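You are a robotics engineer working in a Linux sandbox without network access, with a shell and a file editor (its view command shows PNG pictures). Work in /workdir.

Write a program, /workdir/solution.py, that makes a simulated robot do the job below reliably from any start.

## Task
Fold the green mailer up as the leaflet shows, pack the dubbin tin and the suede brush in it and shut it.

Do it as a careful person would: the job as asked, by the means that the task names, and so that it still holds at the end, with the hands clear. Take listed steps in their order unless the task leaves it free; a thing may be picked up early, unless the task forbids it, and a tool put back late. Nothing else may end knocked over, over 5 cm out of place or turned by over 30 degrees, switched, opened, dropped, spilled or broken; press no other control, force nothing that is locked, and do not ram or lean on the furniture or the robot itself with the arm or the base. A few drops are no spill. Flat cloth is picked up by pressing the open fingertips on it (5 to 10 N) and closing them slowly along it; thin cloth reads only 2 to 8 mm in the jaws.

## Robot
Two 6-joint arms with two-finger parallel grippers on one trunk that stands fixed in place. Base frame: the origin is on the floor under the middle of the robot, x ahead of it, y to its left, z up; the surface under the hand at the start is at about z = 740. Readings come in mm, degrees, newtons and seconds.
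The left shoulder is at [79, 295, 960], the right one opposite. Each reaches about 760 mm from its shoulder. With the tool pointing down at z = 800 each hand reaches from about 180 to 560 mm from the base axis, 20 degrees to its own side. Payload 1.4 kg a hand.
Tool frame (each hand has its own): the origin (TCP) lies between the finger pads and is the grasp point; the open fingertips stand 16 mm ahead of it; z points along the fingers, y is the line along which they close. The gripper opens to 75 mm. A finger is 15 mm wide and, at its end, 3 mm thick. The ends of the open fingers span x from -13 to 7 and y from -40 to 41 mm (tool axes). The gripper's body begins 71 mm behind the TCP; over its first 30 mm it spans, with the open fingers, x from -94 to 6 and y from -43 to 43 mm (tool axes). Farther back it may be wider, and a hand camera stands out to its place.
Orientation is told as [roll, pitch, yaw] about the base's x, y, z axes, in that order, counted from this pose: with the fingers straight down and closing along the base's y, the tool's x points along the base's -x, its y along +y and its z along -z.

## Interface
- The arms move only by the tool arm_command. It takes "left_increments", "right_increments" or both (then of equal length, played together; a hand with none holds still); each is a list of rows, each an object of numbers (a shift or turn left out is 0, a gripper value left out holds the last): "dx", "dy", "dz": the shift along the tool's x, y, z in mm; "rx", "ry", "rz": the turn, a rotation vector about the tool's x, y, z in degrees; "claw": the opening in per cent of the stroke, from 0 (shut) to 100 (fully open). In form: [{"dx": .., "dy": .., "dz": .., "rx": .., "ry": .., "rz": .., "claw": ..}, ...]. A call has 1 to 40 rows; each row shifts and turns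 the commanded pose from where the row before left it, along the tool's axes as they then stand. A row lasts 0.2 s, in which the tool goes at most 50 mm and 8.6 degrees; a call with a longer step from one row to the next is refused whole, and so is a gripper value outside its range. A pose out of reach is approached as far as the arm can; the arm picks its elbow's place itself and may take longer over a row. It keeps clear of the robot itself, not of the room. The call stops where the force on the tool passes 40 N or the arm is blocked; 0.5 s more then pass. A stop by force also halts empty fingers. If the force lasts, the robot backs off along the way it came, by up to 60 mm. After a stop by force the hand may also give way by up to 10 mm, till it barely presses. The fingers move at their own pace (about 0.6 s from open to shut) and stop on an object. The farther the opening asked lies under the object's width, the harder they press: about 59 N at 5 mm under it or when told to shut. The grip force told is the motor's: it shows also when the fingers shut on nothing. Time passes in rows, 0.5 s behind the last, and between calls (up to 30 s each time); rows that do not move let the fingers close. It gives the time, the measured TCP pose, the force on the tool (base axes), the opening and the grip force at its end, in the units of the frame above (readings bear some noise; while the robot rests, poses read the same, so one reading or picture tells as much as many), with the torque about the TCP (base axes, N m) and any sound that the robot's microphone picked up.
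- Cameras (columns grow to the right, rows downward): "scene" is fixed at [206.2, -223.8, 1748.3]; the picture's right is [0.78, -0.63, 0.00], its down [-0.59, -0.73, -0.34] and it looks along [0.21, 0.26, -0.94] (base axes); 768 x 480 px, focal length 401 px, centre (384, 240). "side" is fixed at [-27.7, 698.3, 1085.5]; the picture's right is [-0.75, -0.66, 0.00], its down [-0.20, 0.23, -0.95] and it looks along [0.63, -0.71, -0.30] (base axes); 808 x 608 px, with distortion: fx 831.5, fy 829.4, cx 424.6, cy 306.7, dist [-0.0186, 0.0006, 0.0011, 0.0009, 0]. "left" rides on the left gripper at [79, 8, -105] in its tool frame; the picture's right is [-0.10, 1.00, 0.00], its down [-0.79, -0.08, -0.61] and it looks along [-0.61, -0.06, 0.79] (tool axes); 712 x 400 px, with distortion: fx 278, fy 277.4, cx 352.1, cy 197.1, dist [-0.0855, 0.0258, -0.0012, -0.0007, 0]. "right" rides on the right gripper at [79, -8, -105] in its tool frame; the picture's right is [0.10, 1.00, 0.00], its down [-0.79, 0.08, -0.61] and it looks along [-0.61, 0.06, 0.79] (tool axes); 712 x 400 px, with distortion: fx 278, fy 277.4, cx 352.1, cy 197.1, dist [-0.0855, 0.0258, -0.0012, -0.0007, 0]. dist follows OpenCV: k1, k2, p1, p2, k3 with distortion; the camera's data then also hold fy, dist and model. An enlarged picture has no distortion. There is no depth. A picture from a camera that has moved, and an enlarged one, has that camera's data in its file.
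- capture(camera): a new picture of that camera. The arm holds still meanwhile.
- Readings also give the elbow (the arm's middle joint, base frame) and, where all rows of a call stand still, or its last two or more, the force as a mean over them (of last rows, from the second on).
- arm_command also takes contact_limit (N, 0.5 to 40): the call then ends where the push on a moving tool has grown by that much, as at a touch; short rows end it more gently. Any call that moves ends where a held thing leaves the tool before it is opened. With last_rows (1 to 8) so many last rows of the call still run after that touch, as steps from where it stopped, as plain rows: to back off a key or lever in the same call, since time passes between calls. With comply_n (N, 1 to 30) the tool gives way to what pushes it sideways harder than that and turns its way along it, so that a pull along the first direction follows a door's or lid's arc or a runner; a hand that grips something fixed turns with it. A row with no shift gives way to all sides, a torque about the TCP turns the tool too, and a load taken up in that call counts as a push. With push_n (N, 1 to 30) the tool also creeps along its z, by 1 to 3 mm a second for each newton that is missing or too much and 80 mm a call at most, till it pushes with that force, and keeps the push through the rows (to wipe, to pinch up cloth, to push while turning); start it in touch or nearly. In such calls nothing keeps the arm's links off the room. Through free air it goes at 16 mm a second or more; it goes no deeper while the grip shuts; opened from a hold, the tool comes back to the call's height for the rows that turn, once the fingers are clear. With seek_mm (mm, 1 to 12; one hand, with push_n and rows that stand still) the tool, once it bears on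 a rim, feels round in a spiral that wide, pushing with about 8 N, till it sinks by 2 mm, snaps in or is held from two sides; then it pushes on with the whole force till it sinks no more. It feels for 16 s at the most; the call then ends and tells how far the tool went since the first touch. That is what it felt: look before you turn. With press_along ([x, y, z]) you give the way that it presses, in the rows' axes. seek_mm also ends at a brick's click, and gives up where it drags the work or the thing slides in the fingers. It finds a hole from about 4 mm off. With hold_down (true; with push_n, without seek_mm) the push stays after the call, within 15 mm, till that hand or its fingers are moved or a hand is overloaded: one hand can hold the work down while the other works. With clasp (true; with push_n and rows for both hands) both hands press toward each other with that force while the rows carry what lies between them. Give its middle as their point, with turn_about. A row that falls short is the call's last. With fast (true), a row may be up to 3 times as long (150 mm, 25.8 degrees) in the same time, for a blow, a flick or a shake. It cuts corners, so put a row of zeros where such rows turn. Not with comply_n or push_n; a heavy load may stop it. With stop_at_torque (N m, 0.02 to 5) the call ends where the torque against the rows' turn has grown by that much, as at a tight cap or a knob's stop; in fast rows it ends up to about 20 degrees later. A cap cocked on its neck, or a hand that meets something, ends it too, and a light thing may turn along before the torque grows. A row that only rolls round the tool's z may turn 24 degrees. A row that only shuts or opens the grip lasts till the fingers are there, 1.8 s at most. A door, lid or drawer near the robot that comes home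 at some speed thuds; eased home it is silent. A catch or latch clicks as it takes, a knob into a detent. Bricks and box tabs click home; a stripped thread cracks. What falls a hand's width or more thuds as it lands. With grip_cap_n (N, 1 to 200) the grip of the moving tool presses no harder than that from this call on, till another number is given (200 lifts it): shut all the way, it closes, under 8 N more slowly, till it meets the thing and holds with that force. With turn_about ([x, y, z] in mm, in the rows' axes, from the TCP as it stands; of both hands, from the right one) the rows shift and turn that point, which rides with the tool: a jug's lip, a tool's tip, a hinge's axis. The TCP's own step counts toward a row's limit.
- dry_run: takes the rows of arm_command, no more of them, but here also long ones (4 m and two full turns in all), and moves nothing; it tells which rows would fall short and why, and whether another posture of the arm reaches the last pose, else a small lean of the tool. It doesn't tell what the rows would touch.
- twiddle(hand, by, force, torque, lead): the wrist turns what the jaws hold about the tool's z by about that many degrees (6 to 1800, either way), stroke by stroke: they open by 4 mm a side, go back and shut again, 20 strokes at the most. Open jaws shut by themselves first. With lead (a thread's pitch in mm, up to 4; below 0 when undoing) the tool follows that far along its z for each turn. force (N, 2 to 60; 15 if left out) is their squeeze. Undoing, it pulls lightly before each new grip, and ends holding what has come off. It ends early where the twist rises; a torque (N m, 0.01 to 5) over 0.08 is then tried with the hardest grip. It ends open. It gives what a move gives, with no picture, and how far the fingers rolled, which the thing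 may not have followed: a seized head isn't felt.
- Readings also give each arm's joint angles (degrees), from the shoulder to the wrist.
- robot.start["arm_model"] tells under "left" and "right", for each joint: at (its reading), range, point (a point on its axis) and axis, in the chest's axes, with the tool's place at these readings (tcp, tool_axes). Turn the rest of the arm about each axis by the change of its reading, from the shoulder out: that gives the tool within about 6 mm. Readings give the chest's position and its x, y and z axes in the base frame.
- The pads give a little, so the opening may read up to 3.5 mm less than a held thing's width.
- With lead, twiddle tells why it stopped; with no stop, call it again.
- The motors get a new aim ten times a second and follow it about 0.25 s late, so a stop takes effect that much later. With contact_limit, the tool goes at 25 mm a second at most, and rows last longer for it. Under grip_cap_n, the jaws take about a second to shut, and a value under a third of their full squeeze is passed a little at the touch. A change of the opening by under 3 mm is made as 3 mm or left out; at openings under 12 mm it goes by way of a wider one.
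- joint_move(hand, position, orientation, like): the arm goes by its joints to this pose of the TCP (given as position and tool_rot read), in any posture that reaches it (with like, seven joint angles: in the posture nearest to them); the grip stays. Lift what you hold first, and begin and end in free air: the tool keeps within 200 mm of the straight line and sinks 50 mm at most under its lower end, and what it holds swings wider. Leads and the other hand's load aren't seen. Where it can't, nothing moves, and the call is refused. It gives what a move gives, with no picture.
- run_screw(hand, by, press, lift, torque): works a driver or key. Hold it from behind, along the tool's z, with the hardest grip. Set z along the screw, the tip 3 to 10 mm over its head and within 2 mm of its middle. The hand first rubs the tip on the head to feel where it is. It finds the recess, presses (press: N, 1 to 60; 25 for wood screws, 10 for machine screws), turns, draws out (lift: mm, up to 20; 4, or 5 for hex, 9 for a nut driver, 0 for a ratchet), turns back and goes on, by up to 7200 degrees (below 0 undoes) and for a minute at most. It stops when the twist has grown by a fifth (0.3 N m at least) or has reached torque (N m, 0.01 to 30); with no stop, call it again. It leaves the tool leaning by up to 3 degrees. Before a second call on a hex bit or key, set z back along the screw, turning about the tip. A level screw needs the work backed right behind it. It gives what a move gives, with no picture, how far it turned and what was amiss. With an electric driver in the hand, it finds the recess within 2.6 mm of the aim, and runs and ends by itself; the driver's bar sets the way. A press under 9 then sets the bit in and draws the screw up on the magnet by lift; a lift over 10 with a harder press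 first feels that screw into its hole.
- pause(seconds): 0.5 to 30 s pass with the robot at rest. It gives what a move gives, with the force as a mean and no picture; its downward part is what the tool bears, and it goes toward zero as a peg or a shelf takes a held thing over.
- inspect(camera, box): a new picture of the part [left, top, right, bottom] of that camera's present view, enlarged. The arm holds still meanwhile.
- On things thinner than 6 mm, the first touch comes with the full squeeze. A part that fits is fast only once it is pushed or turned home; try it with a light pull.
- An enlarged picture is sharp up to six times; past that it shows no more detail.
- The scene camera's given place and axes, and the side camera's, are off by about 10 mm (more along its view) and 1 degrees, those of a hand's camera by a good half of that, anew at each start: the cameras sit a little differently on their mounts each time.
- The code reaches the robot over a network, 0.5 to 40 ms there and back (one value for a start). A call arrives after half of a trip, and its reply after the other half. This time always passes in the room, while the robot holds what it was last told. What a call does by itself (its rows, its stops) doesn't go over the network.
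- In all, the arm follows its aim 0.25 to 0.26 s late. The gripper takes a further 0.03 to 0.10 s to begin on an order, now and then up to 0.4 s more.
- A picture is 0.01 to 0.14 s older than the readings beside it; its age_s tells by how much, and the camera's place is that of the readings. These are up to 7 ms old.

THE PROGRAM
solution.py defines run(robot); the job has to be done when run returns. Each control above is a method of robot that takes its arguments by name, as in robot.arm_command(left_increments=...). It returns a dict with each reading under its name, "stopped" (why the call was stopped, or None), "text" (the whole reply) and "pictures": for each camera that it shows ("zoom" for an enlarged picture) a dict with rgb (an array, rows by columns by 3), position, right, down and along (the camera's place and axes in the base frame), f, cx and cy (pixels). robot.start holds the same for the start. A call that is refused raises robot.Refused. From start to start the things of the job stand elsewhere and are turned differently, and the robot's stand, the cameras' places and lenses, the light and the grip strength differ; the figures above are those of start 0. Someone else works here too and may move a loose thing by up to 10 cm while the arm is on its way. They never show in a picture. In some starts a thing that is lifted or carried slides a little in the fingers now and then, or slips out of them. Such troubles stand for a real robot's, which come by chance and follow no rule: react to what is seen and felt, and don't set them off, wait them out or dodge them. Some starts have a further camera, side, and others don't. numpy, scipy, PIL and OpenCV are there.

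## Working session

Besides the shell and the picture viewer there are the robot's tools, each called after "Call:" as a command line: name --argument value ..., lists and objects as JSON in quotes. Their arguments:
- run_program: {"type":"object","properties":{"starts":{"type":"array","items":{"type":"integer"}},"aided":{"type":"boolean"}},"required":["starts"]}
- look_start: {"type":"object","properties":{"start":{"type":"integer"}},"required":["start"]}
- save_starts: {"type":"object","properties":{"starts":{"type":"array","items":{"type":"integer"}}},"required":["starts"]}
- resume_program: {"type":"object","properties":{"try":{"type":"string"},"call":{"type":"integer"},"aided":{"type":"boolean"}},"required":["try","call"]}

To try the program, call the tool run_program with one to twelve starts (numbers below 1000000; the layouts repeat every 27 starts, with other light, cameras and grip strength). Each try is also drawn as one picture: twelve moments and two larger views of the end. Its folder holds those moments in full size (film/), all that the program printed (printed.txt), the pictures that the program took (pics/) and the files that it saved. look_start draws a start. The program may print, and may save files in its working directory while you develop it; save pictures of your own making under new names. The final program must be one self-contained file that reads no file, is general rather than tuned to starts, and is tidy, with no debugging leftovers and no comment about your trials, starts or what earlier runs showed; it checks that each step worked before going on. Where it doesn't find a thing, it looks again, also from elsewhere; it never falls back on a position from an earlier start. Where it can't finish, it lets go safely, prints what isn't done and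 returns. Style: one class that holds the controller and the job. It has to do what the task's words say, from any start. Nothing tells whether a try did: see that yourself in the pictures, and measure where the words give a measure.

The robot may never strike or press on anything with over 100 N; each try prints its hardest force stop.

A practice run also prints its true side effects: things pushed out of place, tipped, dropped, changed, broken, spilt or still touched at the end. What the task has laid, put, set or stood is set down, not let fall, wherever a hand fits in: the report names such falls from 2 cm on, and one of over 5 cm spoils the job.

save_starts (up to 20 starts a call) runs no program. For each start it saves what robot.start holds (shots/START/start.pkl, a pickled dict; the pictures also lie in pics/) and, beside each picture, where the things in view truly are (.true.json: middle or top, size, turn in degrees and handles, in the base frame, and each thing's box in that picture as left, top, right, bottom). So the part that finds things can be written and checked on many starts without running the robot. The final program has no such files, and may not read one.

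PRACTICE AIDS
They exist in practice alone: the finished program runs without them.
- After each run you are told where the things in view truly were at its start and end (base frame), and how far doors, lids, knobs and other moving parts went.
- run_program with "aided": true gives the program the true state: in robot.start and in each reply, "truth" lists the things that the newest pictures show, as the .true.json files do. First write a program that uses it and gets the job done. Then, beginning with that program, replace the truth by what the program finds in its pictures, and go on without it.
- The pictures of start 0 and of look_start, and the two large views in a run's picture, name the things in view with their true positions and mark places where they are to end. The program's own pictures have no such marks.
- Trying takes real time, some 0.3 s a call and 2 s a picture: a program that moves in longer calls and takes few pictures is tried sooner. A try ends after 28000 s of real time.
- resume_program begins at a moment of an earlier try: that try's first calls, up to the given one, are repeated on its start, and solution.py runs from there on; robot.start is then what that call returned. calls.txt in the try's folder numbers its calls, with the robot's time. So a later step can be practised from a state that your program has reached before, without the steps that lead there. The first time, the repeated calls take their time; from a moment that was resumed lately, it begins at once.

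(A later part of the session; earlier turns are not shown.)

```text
start 18: the program ran to its end; ended at 1320 s after 774 calls; force stops 0; side effects: none; picture: runs/088_start18/film.png
truly, at the start (base frame, mm): green mailer middle [408.0, 117.0, 741.0], turned 176.0 degrees; dubbin tin middle [359.0, 303.0, 750.0], turned 141.0 degrees; green mailer inside top [407.0, 113.0, 743.0], turned 176.0 degrees; suede brush middle [345.0, -264.0, 752.0], turned 162.0 degrees; green mailer right front ear middle [305.0, 201.0, 741.0], turned to -0.0 degrees (shut 90.0, open 0.0); green mailer front wall middle [413.0, 195.0, 741.0], turned to 0.0 degrees (shut 90.0, open 0.0); green mailer right outer wall middle [295.0, 125.0, 741.0], turned to -0.0 degrees (shut 90.0, open 0.0); green mailer right wall top middle [267.0, 126.0, 741.0], turned to 0.0 degrees (shut 90.0, open 0.0); green mailer right inner wall middle [240.0, 128.0, 741.0], turned to 0.0 degrees (shut 90.0, open 0.0); green mailer right back ear middle [295.0, 48.0, 741.0], turned to 0.0 degrees (shut 90.0, open 0.0); green mailer right lid wing middle [303.0, -32.0, 741.0], turned to 0.0 degrees (shut 90.0, open 0.0); green mailer back wall middle [403.0, 39.0, 741.0], turned to -0.0 degrees (shut 90.0, open 0.0); green mailer left front ear middle [520.0, 187.0, 741.0], turned to -0.0 degrees (shut 90.0, open 0.0); green mailer left outer wall middle [520.0, 110.0, 741.0], turned to -0.0 degrees (shut 90.0, open 0.0); green mailer tuck flap middle [393.0, -109.0, 741.0], turned to -0.0 degrees (shut 90.0, open 0.0); green mailer lid middle [398.0, -37.0, 741.0], turned to -0.0 degrees (shut 90.0, open 0.0)
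truly, at the end (base frame, mm): green mailer middle [448.0, -6.0, 741.0], turned 3.0 degrees; dubbin tin middle [426.0, -8.0, 753.0], turned -124.0 degrees; green mailer inside top [448.0, -2.0, 743.0], turned 3.0 degrees; suede brush middle [487.0, -2.0, 755.0], turned -91.0 degrees; scrap tray middle [360.0, -465.0, 752.0], turned -90.0 degrees; boot stud middle [408.0, -600.0, 870.0], turned -90.0 degrees; worn stud middle [452.0, -600.0, 866.0], turned -90.0 degrees; green mailer left front ear middle [365.0, -41.0, 765.0], turned to 89.5 degrees (shut 90.0, open 0.0); green mailer front wall middle [451.0, -60.0, 766.0], turned to 89.5 degrees (shut 90.0, open 0.0); green mailer tuck flap middle [451.0, -57.0, 765.0], turned to 87.9 degrees (shut 90.0, open 0.0); green mailer back wall middle [445.0, 47.0, 766.0], turned to 91.1 degrees (shut 90.0, open 0.0); green mailer left wall top middle [363.0, -10.0, 791.0], turned to 80.5 degrees (shut 90.0, open 0.0); green mailer left back ear middle [362.0, 20.0, 764.0], turned to 89.5 degrees (shut 90.0, open 0.0); green mailer left outer wall middle [360.0, -11.0, 766.0], turned to 89.5 degrees (shut 90.0, open 0.0); green mailer left inner wall middle [367.0, -10.0, 768.0], turned to 98.6 degrees (shut 90.0, open 0.0); green mailer left lid wing middle [375.0, -10.0, 771.0], turned to 102.3 degrees (shut 90.0, open 0.0)
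truly, parts that move: green mailer right front ear turns from 90 (shut) to 0 (open) degrees: -0 at the start, -30.3 to 158 on the way, 89.5 at the end; green mailer front wall turns from 90 (shut) to 0 (open) degrees: 0 at the start, 0 to 147.2 on the way, 89.5 at the end; green mailer right outer wall turns from 90 (shut) to 0 (open) degrees: -0 at the start, -0 to 90.7 on the way, 89.5 at the end; green mailer right wall top turns from 90 (shut) to 0 (open) degrees: 0 at the start, 0 to 97.7 on the way, 80.2 at the end; green mailer right inner wall turns from 90 (shut) to 0 (open) degrees: 0 at the start, 0 to 110.5 on the way, 98.8 at the end; green mailer right back ear turns from 90 (shut) to 0 (open) degrees: 0 at the start, -18.9 to 139.9 on the way, 89.5 at the end; green mailer right lid wing turns from 90 (shut) to 0 (open) degrees: 0 at the start, 0 to 172 on the way, 102.4 at the end; green mailer back wall turns from 90 (shut) to 0 (open) degrees: -0 at the start, -0.4 to 144.4 on the way, 91.1 at the end

start 14: the program ran to its end; ended at 1278 s after 733 calls; force stops 0; side effects: none; picture: runs/088_start14/film.png
truly, at the start (base frame, mm): green mailer middle [458.0, -176.0, 741.0], turned 146.0 degrees; dubbin tin middle [502.0, 88.0, 750.0], turned -32.0 degrees; green mailer inside top [456.0, -180.0, 743.0], turned 146.0 degrees; suede brush middle [588.0, -410.0, 752.0], turned -96.0 degrees; green mailer tuck flap middle [331.0, -365.0, 741.0], turned to -0.0 degrees (shut 90.0, open 0.0); scrap tray middle [460.0, -565.0, 752.0], turned -90.0 degrees; green mailer lid middle [372.0, -305.0, 741.0], turned to -0.0 degrees (shut 90.0, open 0.0); green mailer right lid wing middle [292.0, -253.0, 741.0], turned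 to 0.0 degrees (shut 90.0, open 0.0); boot stud middle [508.0, -700.0, 870.0], turned -90.0 degrees; green mailer left lid wing middle [449.0, -358.0, 741.0], turned to 0.0 degrees (shut 90.0, open 0.0); worn stud middle [552.0, -700.0, 866.0], turned -90.0 degrees; green mailer back wall middle [414.0, -241.0, 741.0], turned to -0.0 degrees (shut 90.0, open 0.0); green mailer right back ear middle [325.0, -180.0, 741.0], turned to 0.0 degrees (shut 90.0, open 0.0)
truly, at the end (base frame, mm): green mailer middle [446.0, 13.0, 741.0], turned 3.0 degrees; dubbin tin middle [416.0, 3.0, 753.0], turned 89.0 degrees; green mailer inside top [446.0, 17.0, 743.0], turned 3.0 degrees; suede brush middle [478.0, 18.0, 755.0], turned 93.0 degrees; scrap tray middle [460.0, -565.0, 752.0], turned -90.0 degrees; boot stud middle [508.0, -700.0, 870.0], turned -90.0 degrees; worn stud middle [552.0, -700.0, 866.0], turned -90.0 degrees; green mailer back wall middle [443.0, 66.0, 766.0], turned to 91.1 degrees (shut 90.0, open 0.0); green mailer left back ear middle [359.0, 38.0, 764.0], turned to 89.5 degrees (shut 90.0, open 0.0); green mailer left front ear middle [363.0, -22.0, 765.0], turned to 89.5 degrees (shut 90.0, open 0.0); green mailer left wall top middle [361.0, 8.0, 791.0], turned to 80.8 degrees (shut 90.0, open 0.0); green mailer front wall middle [449.0, -41.0, 766.0], turned to 89.4 degrees (shut 90.0, open 0.0); green mailer tuck flap middle [449.0, -38.0, 765.0], turned to 87.9 degrees (shut 90.0, open 0.0); green mailer left lid wing middle [373.0, 9.0, 771.0], turned to 101.9 degrees (shut 90.0, open 0.0); green mailer left inner wall middle [365.0, 8.0, 768.0], turned to 98.3 degrees (shut 90.0, open 0.0); green mailer left outer wall middle [358.0, 8.0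, 766.0], turned to 89.5 degrees (shut 90.0, open 0.0)
truly, parts that move: green mailer tuck flap turns from 90 (shut) to 0 (open) degrees: -0 at the start, -15.2 to 118.5 on the way, 87.9 at the end; green mailer lid turns from 90 (shut) to 0 (open) degrees: -0 at the start, -38 to 91.5 on the way, 91.5 at the end; green mailer right lid wing turns from 90 (shut) to 0 (open) degrees: 0 at the start, 0 to 172 on the way, 101.9 at the end; green mailer left lid wing turns from 90 (shut) to 0 (open) degrees: 0 at the start, -0.9 to 172 on the way, 101.9 at the end; green mailer back wall turns from 90 (shut) to 0 (open) degrees: -0 at the start, -0.4 to 149 on the way, 91.1 at the end; green mailer right back ear turns from 90 (shut) to 0 (open) degrees: 0 at the start, -31.6 to 143.8 on the way, 89.5 at the end; green mailer left back ear turns from 90 (shut) to 0 (open) degrees: 0 at the start, -31.6 to 146.1 on the way, 89.5 at the end; green mailer right outer wall turns from 90 (shut) to 0 (open) degrees: -0 at the start, -0 to 90.6 on the way, 89.5 at the end

start 2: the program ran to its end; ended at 1418 s after 811 calls; force stops 0; side effects: none; picture: runs/088_start2/film.png
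truly, at the start (base frame, mm): green mailer middle [326.0, 71.0, 741.0], turned -83.0 degrees; dubbin tin middle [312.0, 375.0, 750.0], turned 137.0 degrees; green mailer inside top [330.0, 71.0, 743.0], turned -83.0 degrees; suede brush middle [415.0, -179.0, 752.0], turned -58.0 degrees; green mailer left inner wall middle [306.0, 238.0, 741.0], turned to 0.0 degrees (shut 90.0, open 0.0); worn stud middle [452.0, -500.0, 866.0], turned -90.0 degrees; green mailer left wall top middle [309.0, 210.0, 741.0], turned to 0.0 degrees (shut 90.0, open 0.0); green mailer left back ear middle [389.0, 187.0, 741.0], turned to 0.0 degrees (shut 90.0, open 0.0); green mailer left outer wall middle [313.0, 183.0, 741.0], turned to -0.0 degrees (shut 90.0, open 0.0); scrap tray middle [360.0, -365.0, 752.0], turned -90.0 degrees; green mailer left lid wing middle [469.0, 183.0, 741.0], turned to 0.0 degrees (shut 90.0, open 0.0); green mailer left front ear middle [237.0, 169.0, 741.0], turned to -0.0 degrees (shut 90.0, open 0.0); green mailer back wall middle [404.0, 80.0, 741.0], turned to -0.0 degrees (shut 90.0, open 0.0); green mailer lid middle [479.0, 89.0, 741.0], turned to -0.0 degrees (shut 90.0, open 0.0); green mailer front wall middle [249.0, 61.0, 741.0], turned to 0.0 degrees (shut 90.0, open 0.0); green mailer tuck flap middle [552.0, 98.0, 741.0], turned to -0.0 degrees (shut 90.0, open 0.0)
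truly, at the end (base frame, mm): green mailer middle [446.0, 17.0, 741.0], turned 0.0 degrees; dubbin tin middle [415.0, 15.0, 753.0], turned -179.0 degrees; green mailer inside top [446.0, 21.0, 743.0], turned 0.0 degrees; suede brush middle [477.0, 21.0, 755.0], turned 91.0 degrees; boot stud middle [408.0, -500.0, 870.0], turned -90.0 degrees; worn stud middle [452.0, -500.0, 866.0], turned -90.0 degrees; scrap tray middle [360.0, -365.0, 752.0], turned -90.0 degrees; green mailer back wall middle [446.0, 71.0, 766.0], turned to 91.1 degrees (shut 90.0, open 0.0); green mailer left back ear middle [361.0, 47.0, 764.0], turned to 89.5 degrees (shut 90.0, open 0.0); green mailer left wall top middle [361.0, 17.0, 791.0], turned to 80.0 degrees (shut 90.0, open 0.0); green mailer left lid wing middle [373.0, 17.0, 771.0], turned to 102.3 degrees (shut 90.0, open 0.0); green mailer left outer wall middle [358.0, 17.0, 766.0], turned to 89.5 degrees (shut 90.0, open 0.0); green mailer left inner wall middle [365.0, 17.0, 768.0], turned to 99.1 degrees (shut 90.0, open 0.0); green mailer front wall middle [447.0, -36.0, 766.0], turned to 89.5 degrees (shut 90.0, open 0.0); green mailer left front ear middle [362.0, -14.0, 765.0], turned to 89.5 degrees (shut 90.0, open 0.0); green mailer tuck flap middle [447.0, -33.0, 765.0], turned to 87.9 degrees (shut 90.0, open 0.0)
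truly, parts that move: green mailer left inner wall turns from 90 (shut) to 0 (open) degrees: 0 at the start, 0 to 106.5 on the way, 99.1 at the end; green mailer left wall top turns from 90 (shut) to 0 (open) degrees: 0 at the start, 0 to 98.8 on the way, 80 at the end; green mailer left back ear turns from 90 (shut) to 0 (open) degrees: 0 at the start, -12.6 to 139.3 on the way, 89.5 at the end; green mailer left outer wall turns from 90 (shut) to 0 (open) degrees: -0 at the start, -0.1 to 90.6 on the way, 89.5 at the end; green mailer left lid wing turns from 90 (shut) to 0 (open) degrees: 0 at the start, 0 to 172 on the way, 102.3 at the end; green mailer left front ear turns from 90 (shut) to 0 (open) degrees: -0 at the start, -23.1 to 156.6 on the way, 89.5 at the end; green mailer back wall turns from 90 (shut) to 0 (open) degrees: -0 at the start, -0.5 to 142.1 on the way, 91.1 at the end; green mailer lid turns from 90 (shut) to 0 (open) degrees: -0 at the start, -24 to 91.5 on the way, 91.5 at the end

start 5: the program ran to its end; ended at 1228 s after 696 calls; force stops 4, the hardest at 49 N; side effects: none; picture: runs/088_start5/film.png
truly, at the start (base frame, mm): green mailer middle [386.0, -54.0, 741.0], turned -80.0 degrees; dubbin tin middle [326.0, 242.0, 750.0], turned -58.0 degrees; green mailer inside top [390.0, -54.0, 743.0], turned -80.0 degrees; suede brush middle [597.0, -214.0, 752.0], turned 134.0 degrees; boot stud middle [458.0, -600.0, 870.0], turned -90.0 degrees; green mailer left inner wall middle [356.0, 111.0, 741.0], turned to 0.0 degrees (shut 90.0, open 0.0); green mailer left wall top middle [361.0, 84.0, 741.0], turned to 0.0 degrees (shut 90.0, open 0.0); worn stud middle [502.0, -600.0, 866.0], turned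 -90.0 degrees; green mailer left outer wall middle [366.0, 57.0, 741.0], turned to -0.0 degrees (shut 90.0, open 0.0); green mailer left front ear middle [291.0, 38.0, 741.0], turned to -0.0 degrees (shut 90.0, open 0.0); scrap tray middle [410.0, -465.0, 752.0], turned -90.0 degrees; green mailer left back ear middle [442.0, 66.0, 741.0], turned to 0.0 degrees (shut 90.0, open 0.0); green mailer front wall middle [310.0, -68.0, 741.0], turned to 0.0 degrees (shut 90.0, open 0.0); green mailer back wall middle [463.0, -40.0, 741.0], turned to -0.0 degrees (shut 90.0, open 0.0); green mailer left lid wing middle [522.0, 67.0, 741.0], turned to 0.0 degrees (shut 90.0, open 0.0); green mailer lid middle [538.0, -26.0, 741.0], turned to -0.0 degrees (shut 90.0, open 0.0)
truly, at the end (base frame, mm): green mailer middle [443.0, -20.0, 741.0], turned -92.0 degrees; dubbin tin middle [298.0, 305.0, 750.0], turned 16.0 degrees; green mailer inside top [447.0, -20.0, 743.0], turned -92.0 degrees; suede brush middle [639.0, -258.0, 752.0], turned -180.0 degrees; scrap tray middle [410.0, -465.0, 752.0], turned -90.0 degrees; boot stud middle [458.0, -600.0, 870.0], turned -90.0 degrees; worn stud middle [502.0, -600.0, 866.0], turned -90.0 degrees; green mailer right lid wing middle [493.0, -116.0, 844.0], turned to -0.5 degrees (shut 90.0, open 0.0); green mailer right wall top middle [441.0, -105.0, 791.0], turned to 81.9 degrees (shut 90.0, open 0.0); green mailer right front ear middle [410.0, -104.0, 765.0], turned to 89.4 degrees (shut 90.0, open 0.0); green mailer left wall top middle [447.0, 100.0, 782.0], turned to 33.7 degrees (shut 90.0, open 0.0); green mailer right outer wall middle [441.0, -109.0, 766.0], turned to 89.5 degrees (shut 90.0, open 0.0); green mailer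 right inner wall middle [441.0, -102.0, 767.0], turned to 97.1 degrees (shut 90.0, open 0.0); green mailer left inner wall middle [446.0, 79.0, 797.0], turned to 69.6 degrees (shut 90.0, open 0.0); green mailer right back ear middle [471.0, -106.0, 765.0], turned to 89.4 degrees (shut 90.0, open 0.0); green mailer left lid wing middle [499.0, 73.0, 844.0], turned to 0.0 degrees (shut 90.0, open 0.0)
truly, parts that move: green mailer left inner wall turns from 90 (shut) to 0 (open) degrees: 0 at the start, 0 to 120.8 on the way, 69.6 at the end; green mailer left wall top turns from 90 (shut) to 0 (open) degrees: 0 at the start, 0 to 99.5 on the way, 33.7 at the end; green mailer left outer wall turns from 90 (shut) to 0 (open) degrees: -0 at the start, -0 to 90.6 on the way, 49.7 at the end; green mailer left front ear turns from 90 (shut) to 0 (open) degrees: -0 at the start, -28.2 to 157.3 on the way, 92.4 at the end; green mailer left back ear turns from 90 (shut) to 0 (open) degrees: 0 at the start, -20.4 to 139.7 on the way, 85.7 at the end; green mailer front wall turns from 90 (shut) to 0 (open) degrees: 0 at the start, 0 to 146.7 on the way, 88.9 at the end; green mailer back wall turns from 90 (shut) to 0 (open) degrees: -0 at the start, -0.3 to 145.1 on the way, 89.3 at the end; green mailer left lid wing turns from 90 (shut) to 0 (open) degrees: 0 at the start, 0 to 0 on the way, 0 at the end

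start 9: the program ran to its end; ended at 1657 s after 969 calls; force stops 0; side effects: none; picture: runs/088_start9/film.png
truly, at the start (base frame, mm): green mailer middle [351.0, 6.0, 741.0], turned -82.0 degrees; dubbin tin middle [469.0, 288.0, 750.0], turned 106.0 degrees; green mailer inside top [355.0, 6.0, 743.0], turned -82.0 degrees; suede brush middle [564.0, -205.0, 752.0], turned 164.0 degrees; boot stud middle [458.0, -600.0, 870.0], turned -90.0 degrees; worn stud middle [502.0, -600.0, 866.0], turned -90.0 degrees; green mailer left wall top middle [331.0, 145.0, 741.0], turned to 0.0 degrees (shut 90.0, open 0.0); green mailer left inner wall middle [327.0, 172.0, 741.0], turned to 0.0 degrees (shut 90.0, open 0.0); green mailer left outer wall middle [335.0, 118.0, 741.0], turned to -0.0 degrees (shut 90.0, open 0.0); green mailer left back ear middle [412.0, 124.0, 741.0], turned to 0.0 degrees (shut 90.0, open 0.0); scrap tray middle [410.0, -465.0, 752.0], turned -90.0 degrees; green mailer left front ear middle [260.0, 102.0, 741.0], turned to -0.0 degrees (shut 90.0, open 0.0); green mailer left lid wing middle [492.0, 121.0, 741.0], turned to 0.0 degrees (shut 90.0, open 0.0); green mailer back wall middle [429.0, 17.0, 741.0], turned to -0.0 degrees (shut 90.0, open 0.0); green mailer front wall middle [274.0, -5.0, 741.0], turned to 0.0 degrees (shut 90.0, open 0.0); green mailer lid middle [504.0, 28.0, 741.0], turned to -0.0 degrees (shut 90.0, open 0.0)
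truly, at the end (base frame, mm): green mailer middle [442.0, -20.0, 741.0], turned 3.0 degrees; dubbin tin middle [417.0, -28.0, 753.0], turned -165.0 degrees; green mailer inside top [442.0, -16.0, 743.0], turned 3.0 degrees; suede brush middle [473.0, -16.0, 755.0], turned -89.0 degrees; scrap tray middle [410.0, -465.0, 752.0], turned -90.0 degrees; boot stud middle [458.0, -600.0, 870.0], turned -90.0 degrees; worn stud middle [502.0, -600.0, 866.0], turned -90.0 degrees; green mailer left front ear middle [358.0, -54.0, 765.0], turned to 89.5 degrees (shut 90.0, open 0.0); green mailer front wall middle [444.0, -74.0, 766.0], turned to 89.4 degrees (shut 90.0, open 0.0); green mailer tuck flap middle [444.0, -71.0, 765.0], turned to 87.9 degrees (shut 90.0, open 0.0); green mailer left wall top middle [357.0, -24.0, 791.0], turned to 80.9 degrees (shut 90.0, open 0.0); green mailer left outer wall middle [353.0, -24.0, 766.0], turned to 89.5 degrees (shut 90.0, open 0.0); green mailer left lid wing middle [369.0, -23.0, 771.0], turned to 102.2 degrees (shut 90.0, open 0.0); green mailer left inner wall middle [361.0, -24.0, 768.0], turned to 98.1 degrees (shut 90.0, open 0.0); green mailer lid middle [442.0, -19.0, 788.0], turned to 91.5 degrees (shut 90.0, open 0.0); green mailer back wall middle [440.0, 33.0, 766.0], turned to 91.1 degrees (shut 90.0, open 0.0)
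truly, parts that move: green mailer left wall top turns from 90 (shut) to 0 (open) degrees: 0 at the start, 0 to 98.6 on the way, 80.9 at the end; green mailer left inner wall turns from 90 (shut) to 0 (open) degrees: 0 at the start, 0 to 110.6 on the way, 98.1 at the end; green mailer left outer wall turns from 90 (shut) to 0 (open) degrees: -0 at the start, -0 to 90.6 on the way, 89.5 at the end; green mailer left back ear turns from 90 (shut) to 0 (open) degrees: 0 at the start, -27.8 to 132.5 on the way, 89.5 at the end; green mailer left front ear turns from 90 (shut) to 0 (open) degrees: -0 at the start, -33.9 to 164.2 on the way, 89.5 at the end; green mailer left lid wing turns from 90 (shut) to 0 (open) degrees: 0 at the start, 0 to 172 on the way, 102.2 at the end; green mailer back wall turns from 90 (shut) to 0 (open) degrees: -0 at the start, -0.1 to 148 on the way, 91.1 at the end; green mailer front wall turns from 90 (shut) to 0 (open) degrees: 0 at the start, 0 to 148 on the way, 89.4 at the end

start 20: the program ran to its end; ended at 653 s after 382 calls; force stops 0; side effects: none; picture: runs/088_start20/film.png
truly, at the start (base frame, mm): green mailer middle [483.0, 79.0, 741.0], turned -71.0 degrees; dubbin tin middle [496.0, 295.0, 750.0], turned -64.0 degrees; green mailer inside top [487.0, 80.0, 743.0], turned -71.0 degrees; suede brush middle [718.0, -239.0, 752.0], turned -62.0 degrees; boot stud middle [558.0, -600.0, 870.0], turned -90.0 degrees; scrap tray middle [510.0, -465.0, 752.0], turned -90.0 degrees; worn stud middle [602.0, -600.0, 866.0], turned -90.0 degrees; green mailer left inner wall middle [429.0, 238.0, 741.0], turned to 0.0 degrees (shut 90.0, open 0.0); green mailer left wall top middle [437.0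, 212.0, 741.0], turned to 0.0 degrees (shut 90.0, open 0.0)
truly, at the end (base frame, mm): green mailer middle [452.0, -10.0, 741.0], turned -21.0 degrees; dubbin tin middle [584.0, 300.0, 750.0], turned -72.0 degrees; green mailer inside top [453.0, -6.0, 743.0], turned -21.0 degrees; suede brush middle [610.0, -318.0, 752.0], turned -1.0 degrees; scrap tray middle [510.0, -465.0, 752.0], turned -90.0 degrees; green mailer left lid wing middle [401.0, 120.0, 831.0], turned to 0.0 degrees (shut 90.0, open 0.0); boot stud middle [558.0, -600.0, 870.0], turned -90.0 degrees; green mailer tuck flap middle [503.0, 120.0, 892.0], turned to -7.2 degrees (shut 90.0, open 0.0); worn stud middle [602.0, -600.0, 866.0], turned -90.0 degrees; green mailer left back ear middle [375.0, 90.0, 762.0], turned to -1.1 degrees (shut 90.0, open 0.0); green mailer lid middle [489.0, 85.0, 830.0], turned to -1.0 degrees (shut 90.0, open 0.0); green mailer front wall middle [430.0, -64.0, 765.0], turned to 78.3 degrees (shut 90.0, open 0.0); green mailer left inner wall middle [295.0, 52.0, 742.0], turned to -0.0 degrees (shut 90.0, open 0.0); green mailer right front ear middle [528.0, -109.0, 763.0], turned to -14.9 degrees (shut 90.0, open 0.0); green mailer left wall top middle [321.0, 42.0, 742.0], turned to -0.0 degrees (shut 90.0, open 0.0); green mailer left front ear middle [329.0, -30.0, 763.0], turned to -14.9 degrees (shut 90.0, open 0.0)
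truly, parts that move: green mailer left inner wall turns from 90 (shut) to 0 (open) degrees: 0 at the start, 0 to 0 on the way, -0 at the end; green mailer left wall top turns from 90 (shut) to 0 (open) degrees: 0 at the start, 0 to 0 on the way, -0 at the end; green mailer right front ear turns from 90 (shut) to 0 (open) degrees: -0 at the start, -33.3 to 0.4 on the way, -14.9 at the end; green mailer left front ear turns from 90 (shut) to 0 (open) degrees: -0 at the start, -33.3 to -0 on the way, -14.9 at the end; green mailer left outer wall turns from 90 (shut) to 0 (open) degrees: -0 at the start, -0.1 to 3.2 on the way, 0 at the end; green mailer left back ear turns from 90 (shut) to 0 (open) degrees: 0 at the start, -5.2 to 0 on the way, -1.1 at the end; green mailer left lid wing turns from 90 (shut) to 0 (open) degrees: 0 at the start, 0 to 0 on the way, 0 at the end; green mailer front wall turns from 90 (shut) to 0 (open) degrees: 0 at the start, 0 to 147.9 on the way, 78.3 at the end

start 0: the program ran to its end; ended at 1414 s after 814 calls; force stops 0; side effects: none; picture: runs/088_start0/film.png
truly, at the start (base frame, mm): green mailer middle [410.0, 142.0, 741.0], turned -117.0 degrees; dubbin tin middle [665.0, 304.0, 750.0], turned 159.0 degrees; green mailer inside top [414.0, 140.0, 743.0], turned -117.0 degrees; suede brush middle [561.0, -125.0, 752.0], turned 64.0 degrees; green mailer front wall middle [341.0, 178.0, 741.0], turned to 0.0 degrees (shut 90.0, open 0.0); green mailer left front ear middle [392.0, 273.0, 741.0], turned to -0.0 degrees (shut 90.0, open 0.0); boot stud middle [508.0, -500.0, 870.0], turned -90.0 degrees; green mailer left outer wall middle [462.0, 243.0, 741.0], turned to -0.0 degrees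 (shut 90.0, open 0.0); green mailer right front ear middle [293.0, 81.0, 741.0], turned to -0.0 degrees (shut 90.0, open 0.0); green mailer left wall top middle [475.0, 267.0, 741.0], turned to 0.0 degrees (shut 90.0, open 0.0); scrap tray middle [460.0, -365.0, 752.0], turned -90.0 degrees; green mailer left inner wall middle [487.0, 292.0, 741.0], turned to 0.0 degrees (shut 90.0, open 0.0); green mailer right outer wall middle [359.0, 42.0, 741.0], turned to -0.0 degrees (shut 90.0, open 0.0); green mailer back wall middle [480.0, 106.0, 741.0], turned to -0.0 degrees (shut 90.0, open 0.0); worn stud middle [552.0, -500.0, 866.0], turned -90.0 degrees; green mailer left back ear middle [528.0, 203.0, 741.0], turned to 0.0 degrees (shut 90.0, open 0.0)
truly, at the end (base frame, mm): green mailer middle [454.0, 19.0, 741.0], turned -2.0 degrees; dubbin tin middle [416.0, 13.0, 753.0], turned -121.0 degrees; green mailer inside top [454.0, 23.0, 743.0], turned -2.0 degrees; suede brush middle [481.0, 22.0, 755.0], turned 87.0 degrees; boot stud middle [508.0, -500.0, 870.0], turned -90.0 degrees; scrap tray middle [460.0, -365.0, 752.0], turned -90.0 degrees; worn stud middle [552.0, -500.0, 866.0], turned -90.0 degrees; green mailer left lid wing middle [381.0, 28.0, 822.0], turned to 102.2 degrees (shut 90.0, open 0.0); green mailer left back ear middle [369.0, 52.0, 765.0], turned to 89.5 degrees (shut 90.0, open 0.0); green mailer lid middle [454.0, 40.0, 831.0], turned to 38.1 degrees (shut 90.0, open 0.0); green mailer back wall middle [455.0, 72.0, 766.0], turned to 90.0 degrees (shut 90.0, open 0.0); green mailer tuck flap middle [453.0, -9.0, 883.0], turned to 18.6 degrees (shut 90.0, open 0.0); green mailer left wall top middle [368.0, 22.0, 791.0], turned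 to 80.8 degrees (shut 90.0, open 0.0); green mailer left outer wall middle [365.0, 22.0, 766.0], turned to 89.5 degrees (shut 90.0, open 0.0); green mailer left inner wall middle [372.0, 22.0, 768.0], turned to 98.3 degrees (shut 90.0, open 0.0); green mailer front wall middle [452.0, -35.0, 766.0], turned to 89.4 degrees (shut 90.0, open 0.0)
truly, parts that move: green mailer front wall turns from 90 (shut) to 0 (open) degrees: 0 at the start, 0 to 146.5 on the way, 89.4 at the end; green mailer left front ear turns from 90 (shut) to 0 (open) degrees: -0 at the start, -27.9 to 164.8 on the way, 89.5 at the end; green mailer left outer wall turns from 90 (shut) to 0 (open) degrees: -0 at the start, -0 to 90.7 on the way, 89.5 at the end; green mailer right front ear turns from 90 (shut) to 0 (open) degrees: -0 at the start, -27.9 to 153.6 on the way, 89.5 at the end; green mailer left wall top turns from 90 (shut) to 0 (open) degrees: 0 at the start, 0 to 98.3 on the way, 80.8 at the end; green mailer left inner wall turns from 90 (shut) to 0 (open) degrees: 0 at the start, 0 to 106 on the way, 98.3 at the end; green mailer right outer wall turns from 90 (shut) to 0 (open) degrees: -0 at the start, -0.1 to 90.5 on the way, 89.5 at the end; green mailer back wall turns from 90 (shut) to 0 (open) degrees: -0 at the start, -0.6 to 147.6 on the way, 90 at the end

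start 4: the program ran to its end; ended at 1619 s after 946 calls; force stops 2, the hardest at 43 N; side effects: none; picture: runs/088_start4/film.png
truly, at the start (base frame, mm): green mailer middle [490.0, 136.0, 741.0], turned 170.0 degrees; dubbin tin middle [405.0, 355.0, 750.0], turned -71.0 degrees; green mailer inside top [489.0, 132.0, 743.0], turned 170.0 degrees; suede brush middle [610.0, -246.0, 752.0], turned 65.0 degrees; boot stud middle [508.0, -500.0, 870.0], turned -90.0 degrees; green mailer right inner wall middle [324.0, 164.0, 741.0], turned to 0.0 degrees (shut 90.0, open 0.0); green mailer right wall top middle [351.0, 160.0, 741.0], turned to 0.0 degrees (shut 90.0, open 0.0); scrap tray middle [460.0, -365.0, 752.0], turned -90.0 degrees; green mailer right outer wall middle [378.0, 155.0, 741.0], turned to -0.0 degrees (shut 90.0, open 0.0); green mailer right front ear middle [396.0, 230.0, 741.0], turned to -0.0 degrees (shut 90.0, open 0.0); green mailer right back ear middle [370.0, 79.0, 741.0], turned to 0.0 degrees (shut 90.0, open 0.0); worn stud middle [552.0, -500.0, 866.0], turned -90.0 degrees; green mailer right lid wing middle [370.0, -1.0, 741.0], turned to 0.0 degrees (shut 90.0, open 0.0); green mailer front wall middle [503.0, 213.0, 741.0], turned to 0.0 degrees (shut 90.0, open 0.0); green mailer back wall middle [477.0, 59.0, 741.0], turned to -0.0 degrees (shut 90.0, open 0.0); green mailer lid middle [464.0, -16.0, 741.0], turned to -0.0 degrees (shut 90.0, open 0.0)
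truly, at the end (base frame, mm): green mailer middle [451.0, 34.0, 741.0], turned -3.0 degrees; dubbin tin middle [414.0, 21.0, 753.0], turned -2.0 degrees; green mailer inside top [451.0, 38.0, 743.0], turned -3.0 degrees; suede brush middle [477.0, 34.0, 755.0], turned 101.0 degrees; boot stud middle [508.0, -500.0, 870.0], turned -90.0 degrees; scrap tray middle [460.0, -365.0, 752.0], turned -90.0 degrees; worn stud middle [552.0, -500.0, 866.0], turned -90.0 degrees; green mailer left back ear middle [368.0, 68.0, 764.0], turned to 89.5 degrees (shut 90.0, open 0.0); green mailer back wall middle [454.0, 87.0, 766.0], turned to 91.1 degrees (shut 90.0, open 0.0); green mailer left wall top middle [366.0, 38.0, 791.0], turned to 81.1 degrees (shut 90.0, open 0.0); green mailer left outer wall middle [363.0, 38.0, 766.0], turned to 89.5 degrees (shut 90.0, open 0.0); green mailer left lid wing middle [378.0, 37.0, 771.0], turned to 102.2 degrees (shut 90.0, open 0.0); green mailer left inner wall middle [370.0, 38.0, 768.0], turned to 97.9 degrees (shut 90.0, open 0.0); green mailer lid middle [451.0, 34.0, 788.0], turned to 91.5 degrees (shut 90.0, open 0.0); green mailer left front ear middle [365.0, 7.0, 765.0], turned to 89.5 degrees (shut 90.0, open 0.0)
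truly, parts that move: green mailer right inner wall turns from 90 (shut) to 0 (open) degrees: 0 at the start, 0 to 113.1 on the way, 98.9 at the end; green mailer right wall top turns from 90 (shut) to 0 (open) degrees: 0 at the start, 0 to 97 on the way, 80.2 at the end; green mailer right outer wall turns from 90 (shut) to 0 (open) degrees: -0 at the start, -0 to 93 on the way, 89.5 at the end; green mailer right front ear turns from 90 (shut) to 0 (open) degrees: -0 at the start, -21.5 to 154.4 on the way, 89.5 at the end; green mailer right back ear turns from 90 (shut) to 0 (open) degrees: 0 at the start, -27.8 to 147 on the way, 89.5 at the end; green mailer right lid wing turns from 90 (shut) to 0 (open) degrees: 0 at the start, -0.3 to 172 on the way, 102.5 at the end; green mailer front wall turns from 90 (shut) to 0 (open) degrees: 0 at the start, 0 to 143.7 on the way, 89.3 at the end; green mailer back wall turns from 90 (shut) to 0 (open) degrees: -0 at the start, -0.5 to 148 on the way, 91.1 at the end

start 11: the program ran to its end; ended at 843 s after 453 calls; force stops 1, the hardest at 40 N; side effects: care box right side is still touched; care box right inner is still touched; picture: runs/088_start11/film.png
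truly, at the start (base frame, mm): green mailer middle [534.0, 54.0, 741.0], turned 115.0 degrees; dubbin tin middle [502.0, 359.0, 750.0], turned 91.0 degrees; green mailer inside top [530.0, 52.0, 743.0], turned 115.0 degrees; suede brush middle [398.0, -181.0, 752.0], turned -105.0 degrees; green mailer right inner wall middle [463.0, 206.0, 741.0], turned to 0.0 degrees (shut 90.0, open 0.0); green mailer right wall top middle [475.0, 181.0, 741.0], turned to 0.0 degrees (shut 90.0, open 0.0); green mailer right back ear middle [419.0, 119.0, 741.0], turned to 0.0 degrees (shut 90.0, open 0.0); green mailer right outer wall middle [487.0, 156.0, 741.0], turned to -0.0 degrees (shut 90.0, open 0.0); green mailer tuck flap middle [328.0, -42.0, 741.0], turned to -0.0 degrees (shut 90.0, open 0.0); green mailer right lid wing middle [353.0, 74.0, 741.0], turned to 0.0 degrees (shut 90.0, open 0.0); green mailer left lid wing middle [432.0, -98.0, 741.0], turned to 0.0 degrees (shut 90.0, open 0.0); green mailer right front ear middle [558.0, 184.0, 741.0], turned to -0.0 degrees (shut 90.0, open 0.0); green mailer lid middle [394.0, -11.0, 741.0], turned to -0.0 degrees (shut 90.0, open 0.0); green mailer back wall middle [463.0, 21.0, 741.0], turned to -0.0 degrees (shut 90.0, open 0.0); green mailer left back ear middle [510.0, -77.0, 741.0], turned to 0.0 degrees (shut 90.0, open 0.0); green mailer front wall middle [605.0, 86.0, 741.0], turned to 0.0 degrees (shut 90.0, open 0.0)
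truly, at the end (base frame, mm): green mailer middle [309.0, -324.0, 935.0], turned -90.0 degrees; dubbin tin middle [502.0, 359.0, 750.0], turned 91.0 degrees; green mailer inside top [313.0, -324.0, 934.0], turned -90.0 degrees; suede brush middle [368.0, -331.0, 752.0], turned 179.0 degrees; green mailer right inner wall middle [320.0, -405.0, 963.0], turned to 107.7 degrees (shut 90.0, open 0.0); green mailer right outer wall middle [319.0, -411.0, 962.0], turned to 89.9 degrees (shut 90.0, open 0.0); green mailer right front ear middle [290.0, -407.0, 975.0], turned to 89.5 degrees (shut 90.0, open 0.0); green mailer right wall top middle [330.0, -407.0, 984.0], turned to 72.5 degrees (shut 90.0, open 0.0); green mailer right back ear middle [349.0, -409.0, 948.0], turned to 89.5 degrees (shut 90.0, open 0.0); green mailer front wall middle [270.0, -322.0, 980.0], turned to 87.3 degrees (shut 90.0, open 0.0); green mailer right lid wing middle [410.0, -415.0, 1004.0], turned to 0.0 degrees (shut 90.0, open 0.0); green mailer back wall middle [370.0, -324.0, 933.0], turned to 84.7 degrees (shut 90.0, open 0.0); green mailer lid middle [409.0, -321.0, 998.0], turned to -0.9 degrees (shut 90.0, open 0.0); green mailer left front ear middle [291.0, -238.0, 966.0], turned to 90.6 degrees (shut 90.0, open 0.0); green mailer left back ear middle [349.0, -239.0, 939.0], turned to 89.6 degrees (shut 90.0, open 0.0); green mailer tuck flap middle [450.0, -318.0, 1058.0], turned to -7.1 degrees (shut 90.0, open 0.0)
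truly, parts that move: green mailer right inner wall turns from 90 (shut) to 0 (open) degrees: 0 at the start, 0 to 109.8 on the way, 107.7 at the end; green mailer right wall top turns from 90 (shut) to 0 (open) degrees: 0 at the start, 0 to 93.9 on the way, 72.5 at the end; green mailer right back ear turns from 90 (shut) to 0 (open) degrees: 0 at the start, -19.6 to 136.4 on the way, 89.5 at the end; green mailer right outer wall turns from 90 (shut) to 0 (open) degrees: -0 at the start, -2 to 90.7 on the way, 89.9 at the end; green mailer tuck flap turns from 90 (shut) to 0 (open) degrees: -0 at the start, -23.6 to 5.3 on the way, -7.1 at the end; green mailer right lid wing turns from 90 (shut) to 0 (open) degrees: 0 at the start, 0 to 0 on the way, 0 at the end; green mailer left lid wing turns from 90 (shut) to 0 (open) degrees: 0 at the start, -2.1 to 0 on the way, -1.1 at the end; green mailer right front ear turns from 90 (shut) to 0 (open) degrees: -0 at the start, -28.3 to 163.7 on the way, 89.5 at the end
```

```bash
cd /workdir; for s in 3 6 17 18 14 2 9 4; do echo "== $s"; grep -v '^ ' runs/088_start$s/log.txt | sed -e 's/^#\([0-9]*\) t.*-> /\1 /' -e 's/ the / /g' | grep -v BEAR | tr '\n' ';' | cut -c1-1100; echo; done
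```

```text
== 3
0 set tin aside;1 set brush aside;2 turn blank by up to 90 degrees;3 turn blank by up to 60 degrees;4 slide blank between hands;5 lift tuck flap;6 break walls' creases;7 raise front wall;8 raise back wall;9 turn box to face robot;10 fold right ears in;11 fold right ears in;12 fold left ears in;13 curl right flap;14 square walls for right side;15 raise right wall;16 roll right wall in;!! roll right wall in: right hand was stopped;17 turn box to face robot;18 fold left ears in;19 square walls for right side;20 roll right wall in;!! roll right wall in: right hand was stopped;21 square walls for right side;22 roll right wall in;23 curl left flap;24 raise left wall;25 roll left wall in;26 pack brush;27 pack tin;28 fold right wing;29 fold left wing;30 turn box sideways;31 push brush back;32 bend tuck flap;33 close lid;34 close lid;35 press lid home;36 None;!! The mailer is folded, packed and shut.;END t1725 calls 994 wall 1926;

== 6
0 set tin aside;1 set brush aside;!! set brush aside: brush is not where it was;2 set brush aside;3 turn blank by up to 90 degrees;4 turn blank by up to 60 degrees;5 slide blank between hands;6 lift tuck flap;7 break walls' creases;8 raise front wall;9 raise back wall;10 turn box to face robot;11 fold right ears in;12 fold left ears in;13 curl right flap;14 square walls for right side;15 curl right flap;16 raise right wall;17 roll right wall in;18 curl left flap;19 raise left wall;20 roll left wall in;21 pack brush;22 pack tin;23 fold right wing;24 fold left wing;25 turn box sideways;26 push brush back;27 bend tuck flap;28 close lid;29 press lid home;30 None;!! The mailer is folded, packed and shut.;END t1381 calls 796 wall 1588;

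== 17
0 set brush aside;1 turn blank by up to 90 degrees;2 turn blank by up to 60 degrees;3 set tin aside;4 turn blank by up to 30 degrees;5 set tin aside;6 slide blank between hands;7 lift tuck flap;8 break walls' creases;9 raise front wall;10 raise back wall;11 turn box to face robot;12 fold right ears in;13 fold left ears in;14 curl right flap;15 square walls for right side;16 raise right wall;!! raise right wall: right hand was stopped;17 raise right wall;18 roll right wall in;19 curl left flap;20 raise left wall;21 roll left wall in;22 pack brush;23 pack tin;24 fold right wing;25 fold right wing;26 fold left wing;27 turn box sideways;28 push brush back;!! push brush back: mailer is not where it was;29 bend tuck flap;30 close lid;31 press lid home;32 press lid home;33 press lid home;34 press lid home;35 None;!! The mailer is folded, packed and shut.;END t1541 calls 877 wall 1744;

== 18
0 set tin aside;1 set brush aside;2 slide blank between hands;3 lift tuck flap;4 break walls' creases;5 raise front wall;6 raise back wall;7 turn box to face robot;8 fold right ears in;9 fold left ears in;10 curl right flap;11 square walls for right side;12 raise right wall;13 roll right wall in;14 curl left flap;15 curl left flap;16 raise left wall;17 roll left wall in;18 pack brush;19 pack tin;20 fold right wing;21 fold left wing;22 turn box sideways;23 push brush back;24 bend tuck flap;25 close lid;26 press lid home;27 None;!! The mailer is folded, packed and shut.;END t1320 calls 774 wall 1512;

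== 14
0 set tin aside;1 set brush aside;2 slide blank to where it can be turned;3 turn blank by up to 60 degrees;4 slide blank between hands;5 lift tuck flap;6 break walls' creases;7 raise front wall;8 raise back wall;9 turn box to face robot;10 fold right ears in;11 fold left ears in;12 curl right flap;13 square walls for right side;14 raise right wall;15 roll right wall in;16 curl left flap;17 raise left wall;18 roll left wall in;19 pack brush;20 pack tin;21 fold right wing;22 fold left wing;23 turn box sideways;24 push brush back;25 bend tuck flap;26 close lid;27 press lid home;28 None;!! The mailer is folded, packed and shut.;END t1278 calls 733 wall 1503;

== 2
0 set brush aside;!! set brush aside: fingers do not get round brush;1 set brush aside;!! set brush aside: right hand fell short;2 set brush aside;3 turn blank by up to 90 degrees;4 set tin aside;5 turn blank by up to 60 degrees;6 set tin aside;7 turn blank by up to 30 degrees;8 slide blank between hands;9 lift tuck flap;10 break walls' creases;11 raise front wall;12 raise back wall;13 turn box to face robot;14 fold right ears in;15 fold left ears in;16 curl right flap;17 square walls for right side;18 raise right wall;19 roll right wall in;20 curl left flap;21 raise left wall;22 roll left wall in;23 pack brush;24 pack tin;25 fold right wing;26 fold left wing;27 turn box sideways;28 push brush back;29 bend tuck flap;30 close lid;31 press lid home;32 None;!! The mailer is folded, packed and shut.;END t1418 calls 811 wall 1612;

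== 9
0 set tin aside;!! set tin aside: left hand does not hold what it should;1 set tin aside;!! set tin aside: left hand does not hold what it should;2 set tin aside;!! set tin aside: left hand does not hold what it should;3 set brush aside;4 turn blank by up to 90 degrees;5 turn blank by up to 60 degrees;6 slide blank between hands;7 lift tuck flap;8 break walls' creases;9 raise front wall;10 raise back wall;11 raise back wall;12 slide blank back between hands;13 turn box to face robot;14 fold right ears in;15 fold left ears in;16 curl right flap;17 square walls for right side;18 raise right wall;19 raise right wall;!! raise right wall: mailer is not where it was;20 raise right wall;21 raise right wall;22 raise right wall;23 roll right wall in;24 curl left flap;25 raise left wall;26 roll left wall in;!! roll left wall in: mailer is not where it was;27 roll left wall in;28 pack brush;29 pack tin;30 fold right wing;31 fold left wing;32 turn box sideways;33 push brush back;34 bend tuck flap;35 close lid;36 press lid home;37 close lid;!! close lid: mailer is not where it was;38 close lid;39

== 4
0 slide blank between hands;1 lift tuck flap;2 break walls' creases;3 raise front wall;4 raise back wall;5 turn box to face robot;6 fold right ears in;7 fold left ears in;8 curl right flap;9 square walls for right side;10 raise right wall;11 roll right wall in;!! roll right wall in: right hand was stopped;12 turn box to face robot;13 fold left ears in;14 square walls for right side;15 roll right wall in;!! roll right wall in: right hand was stopped;16 square walls for right side;17 roll right wall in;18 curl left flap;19 raise left wall;20 roll left wall in;21 pack brush;22 turn box to face robot;23 pack tin;!! pack tin: left hand does not hold what it should;24 pack tin;25 fold right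 wing;26 fold left wing;!! fold left wing: left hand fell short;27 turn box sideways;28 push brush back;29 bend tuck flap;30 close lid;31 press lid home;32 press lid home;33 press lid home;34 None;!! The mailer is folded, packed and shut.;END t1619 calls 946 wall 1832;
```

```bash
cd /workdir; for s in 5 20 0 11; do echo "== $s"; grep -v '^ ' runs/088_start$s/log.txt | sed -e 's/ l[fb]e=[89][0-9]//g; s/ r[fb]e=[89][0-9]//g' | tail -13 | cut -c1-190; done
```

```text
== 5
#20 t898.8 [F=88 B=88 tk=-4 lo=49 lt=55 li=13 ro=90 rt=81 ri=98 M=438,-11,-91] -> roll the left wall in
!! roll the left wall in: the left hand was stopped
#21 t943.7 [F=88 B=88 lid=-3 tk=-5 lo=51 lt=25 li=69 ro=90 rt=82 ri=97 M=413,17,-94] -> turn the box to face the robot
#22 t967.5 [F=88 B=89 lid=3 tk=-4 lo=51 lt=25 li=69 ro=90 rt=82 ri=97 M=447,-13,-90] -> roll the left wall in
!! roll the left wall in: the mailer is not where it was
#23 t998.8 [F=88 B=89 lid=2 tk=-4 lo=50 lt=25 li=69 ro=90 rt=82 ri=97 M=442,-17,-91] -> roll the left wall in
#24 t1087.1 [F=89 B=89 lid=2 tk=-4 lo=43 lt=36 li=70 ro=90 rt=82 ri=97 M=442,-17,-91] -> roll the left wall in
!! roll the left wall in: the left hand was stopped
#25 t1160.6 [F=89 B=89 lid=2 tk=-4 lo=40 lt=36 li=70 ro=90 rt=82 ri=97 M=444,-20,-92] -> roll the left wall in
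!! roll the left wall in: the left hand was stopped
#26 t1225.7 [F=89 B=89 lid=2 tk=-4 lo=50 lt=34 li=70 ro=90 rt=82 ri=97 M=443,-20,-92] -> roll the left wall in
!! Not done: could not roll the left wall in (5 tries were not enough); the steps after that are left undone.
END t1226 calls 696 wall 1373
== 20
#13 t423.2 [F=88 B=34 lid=25 tk=-7 lfe=-15 rfe=-15 M=451,-14,-14] -> raise the back wall
!! raise the back wall: the mailer is not where it was
#14 t452.1 [F=80 B=34 lid=25 tk=-7 lfe=-15 rfe=-15 M=449,-16,-14] -> raise the back wall
#15 t503.1 [F=78 B=55 lid=26 tk=-8 lfe=-15 rfe=-15 M=426,-85,-16] -> slide the blank back between the hands
#16 t533.9 [F=78 B=51 lid=24 tk=-8 lfe=-15 rfe=-15 M=452,-21,-18] -> raise the back wall
#17 t585.6 [F=78 B=68 tk=-7 lfe=-15 rfe=-15 M=430,-93,-19] -> slide the blank back between the hands
#18 t611.3 [F=78 B=62 tk=-7 lfe=-15 rfe=-15 M=454,-6,-21] -> raise the back wall
!! raise the back wall: the left hand fell short
#19 t632.0 [F=78 B=62 tk=-7 lfe=-15 rfe=-15 M=453,-8,-21] -> raise the back wall
!! raise the back wall: the left hand fell short
#20 t652.4 [F=78 B=62 tk=-7 lfe=-15 rfe=-15 M=452,-10,-21] -> raise the back wall
!! Not done: could not raise the back wall (5 tries were not enough); the steps after that are left undone.
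END t652 calls 382 wall 677
== 0
#23 t1110.7 [F=90 B=91 lid=2 lo=90 lt=81 li=98 lw=102 ro=90 rt=80 ri=99 rw=102 M=436,-1,1] tin(-32 -12 13 ) brush(27 -4 15 -3) -> push the brush back
#24 t1131.0 [F=90 B=91 lid=2 lo=90 lt=81 li=98 lw=102 ro=90 rt=80 ri=99 rw=102 M=436,-1,1] tin(-32 -12 13 ) brush(28 -0 15 -3) -> bend the tuck flap
#25 t1176.8 [F=90 B=90 tk=54 lo=90 lt=81 li=98 lw=102 ro=90 rt=80 ri=99 rw=102 M=440,-3,1] tin(-33 -11 13 ) brush(27 1 15 -3) -> close the lid
#26 t1223.1 [F=89 B=90 lid=44 tk=58 lo=90 lt=81 li=98 lw=102 ro=90 rt=80 ri=99 rw=102 M=434,0,-1] tin(-34 -11 13 ) brush(27 2 15 -1) -> turn the box to face the robot
!! turn the box to face the robot: the left hand does not hold what it should
#27 t1245.7 [F=89 B=90 lid=44 tk=58 lo=90 lt=81 li=98 lw=102 ro=90 rt=80 ri=99 rw=102 M=439,50,-6] tin(-34 -11 13 ) brush(27 2 15 -1) -> turn the box to face the robot
#28 t1272.5 [F=90 B=90 lid=33 tk=6 lo=90 lt=81 li=98 lw=102 ro=90 rt=80 ri=99 rw=102 M=476,48,-89] tin(-34 -10 13 ) brush(27 3 15 -2) -> turn the box sideways
#29 t1301.9 [F=90 B=90 lid=27 tk=6 lo=90 lt=81 li=98 lw=102 ro=90 rt=80 ri=99 rw=102 M=446,14,-1] tin(-37 -8 13 ) brush(25 3 15 -2) -> close the lid
#30 t1346.8 [F=89 B=91 lid=38 tk=13 lo=90 lt=81 li=98 lw=102 ro=90 rt=80 ri=99 rw=102 M=451,-14,1] tin(-38 -7 13 ) brush(26 4 15 -1) -> press the lid home
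#31 t1377.3 [F=89 B=90 lid=38 tk=19 lo=90 lt=81 li=98 lw=102 ro=90 rt=80 ri=99 rw=102 M=454,19,-2] tin(-38 -7 13 ) brush(27 4 15 -1) -> close the lid
#32 t1414.4 [F=89 B=90 lid=38 tk=19 lo=90 lt=81 li=98 lw=102 ro=90 rt=80 ri=99 rw=102 M=454,19,-2] tin(-38 -7 13 ) brush(27 4 15 -1) -> None
!! The mailer is folded, packed and shut.
END t1414 calls 814 wall 1677
== 11
#8 t314.0 [F=87 B=29 lid=25 tk=-7 lfe=-13 rfe=-13 M=429,57,-177] -> raise the back wall
#9 t367.3 [F=87 B=85 lid=-3 tk=-9 lfe=-13 lbe=-6 rfe=-13 rbe=-6 M=430,76,178] -> turn the box to face the robot
#10 t394.8 [F=86 B=86 tk=-7 lfe=-13 lbe=-6 rfe=-13 rbe=-6 M=459,54,-90] -> fold the right ears in
#11 t456.5 [F=87 B=83 tk=-7 lfe=-13 lbe=-6 rfe=14 rbe=-6 M=472,63,-82] -> fold the right ears in
#12 t519.8 [F=74 B=74 tk=-7 lfe=-13 lbe=-6 M=471,64,-82] -> fold the left ears in
#13 t582.2 [F=82 B=79 tk=-7 M=470,63,-82] -> curl the right flap
#14 t629.3 [F=82 B=79 tk=-7 M=466,66,-81] -> curl the right flap
#15 t674.9 [F=82 B=79 tk=-7 rt=23 ri=6 M=462,68,-81] -> square the walls for the right side
#16 t734.8 [F=87 B=85 tk=-7 rt=18 ri=4 M=458,68,-84] -> raise the right wall
#17 t788.9 [F=87 B=83 tk=-7 ro=51 rt=50 ri=7 M=454,70,-83] -> roll the right wall in
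!! roll the right wall in: the right hand was stopped
!! Not done: could not roll the right wall in (the mailer cannot be made out); the steps after that are left undone.
END t837 calls 453 wall 933
```

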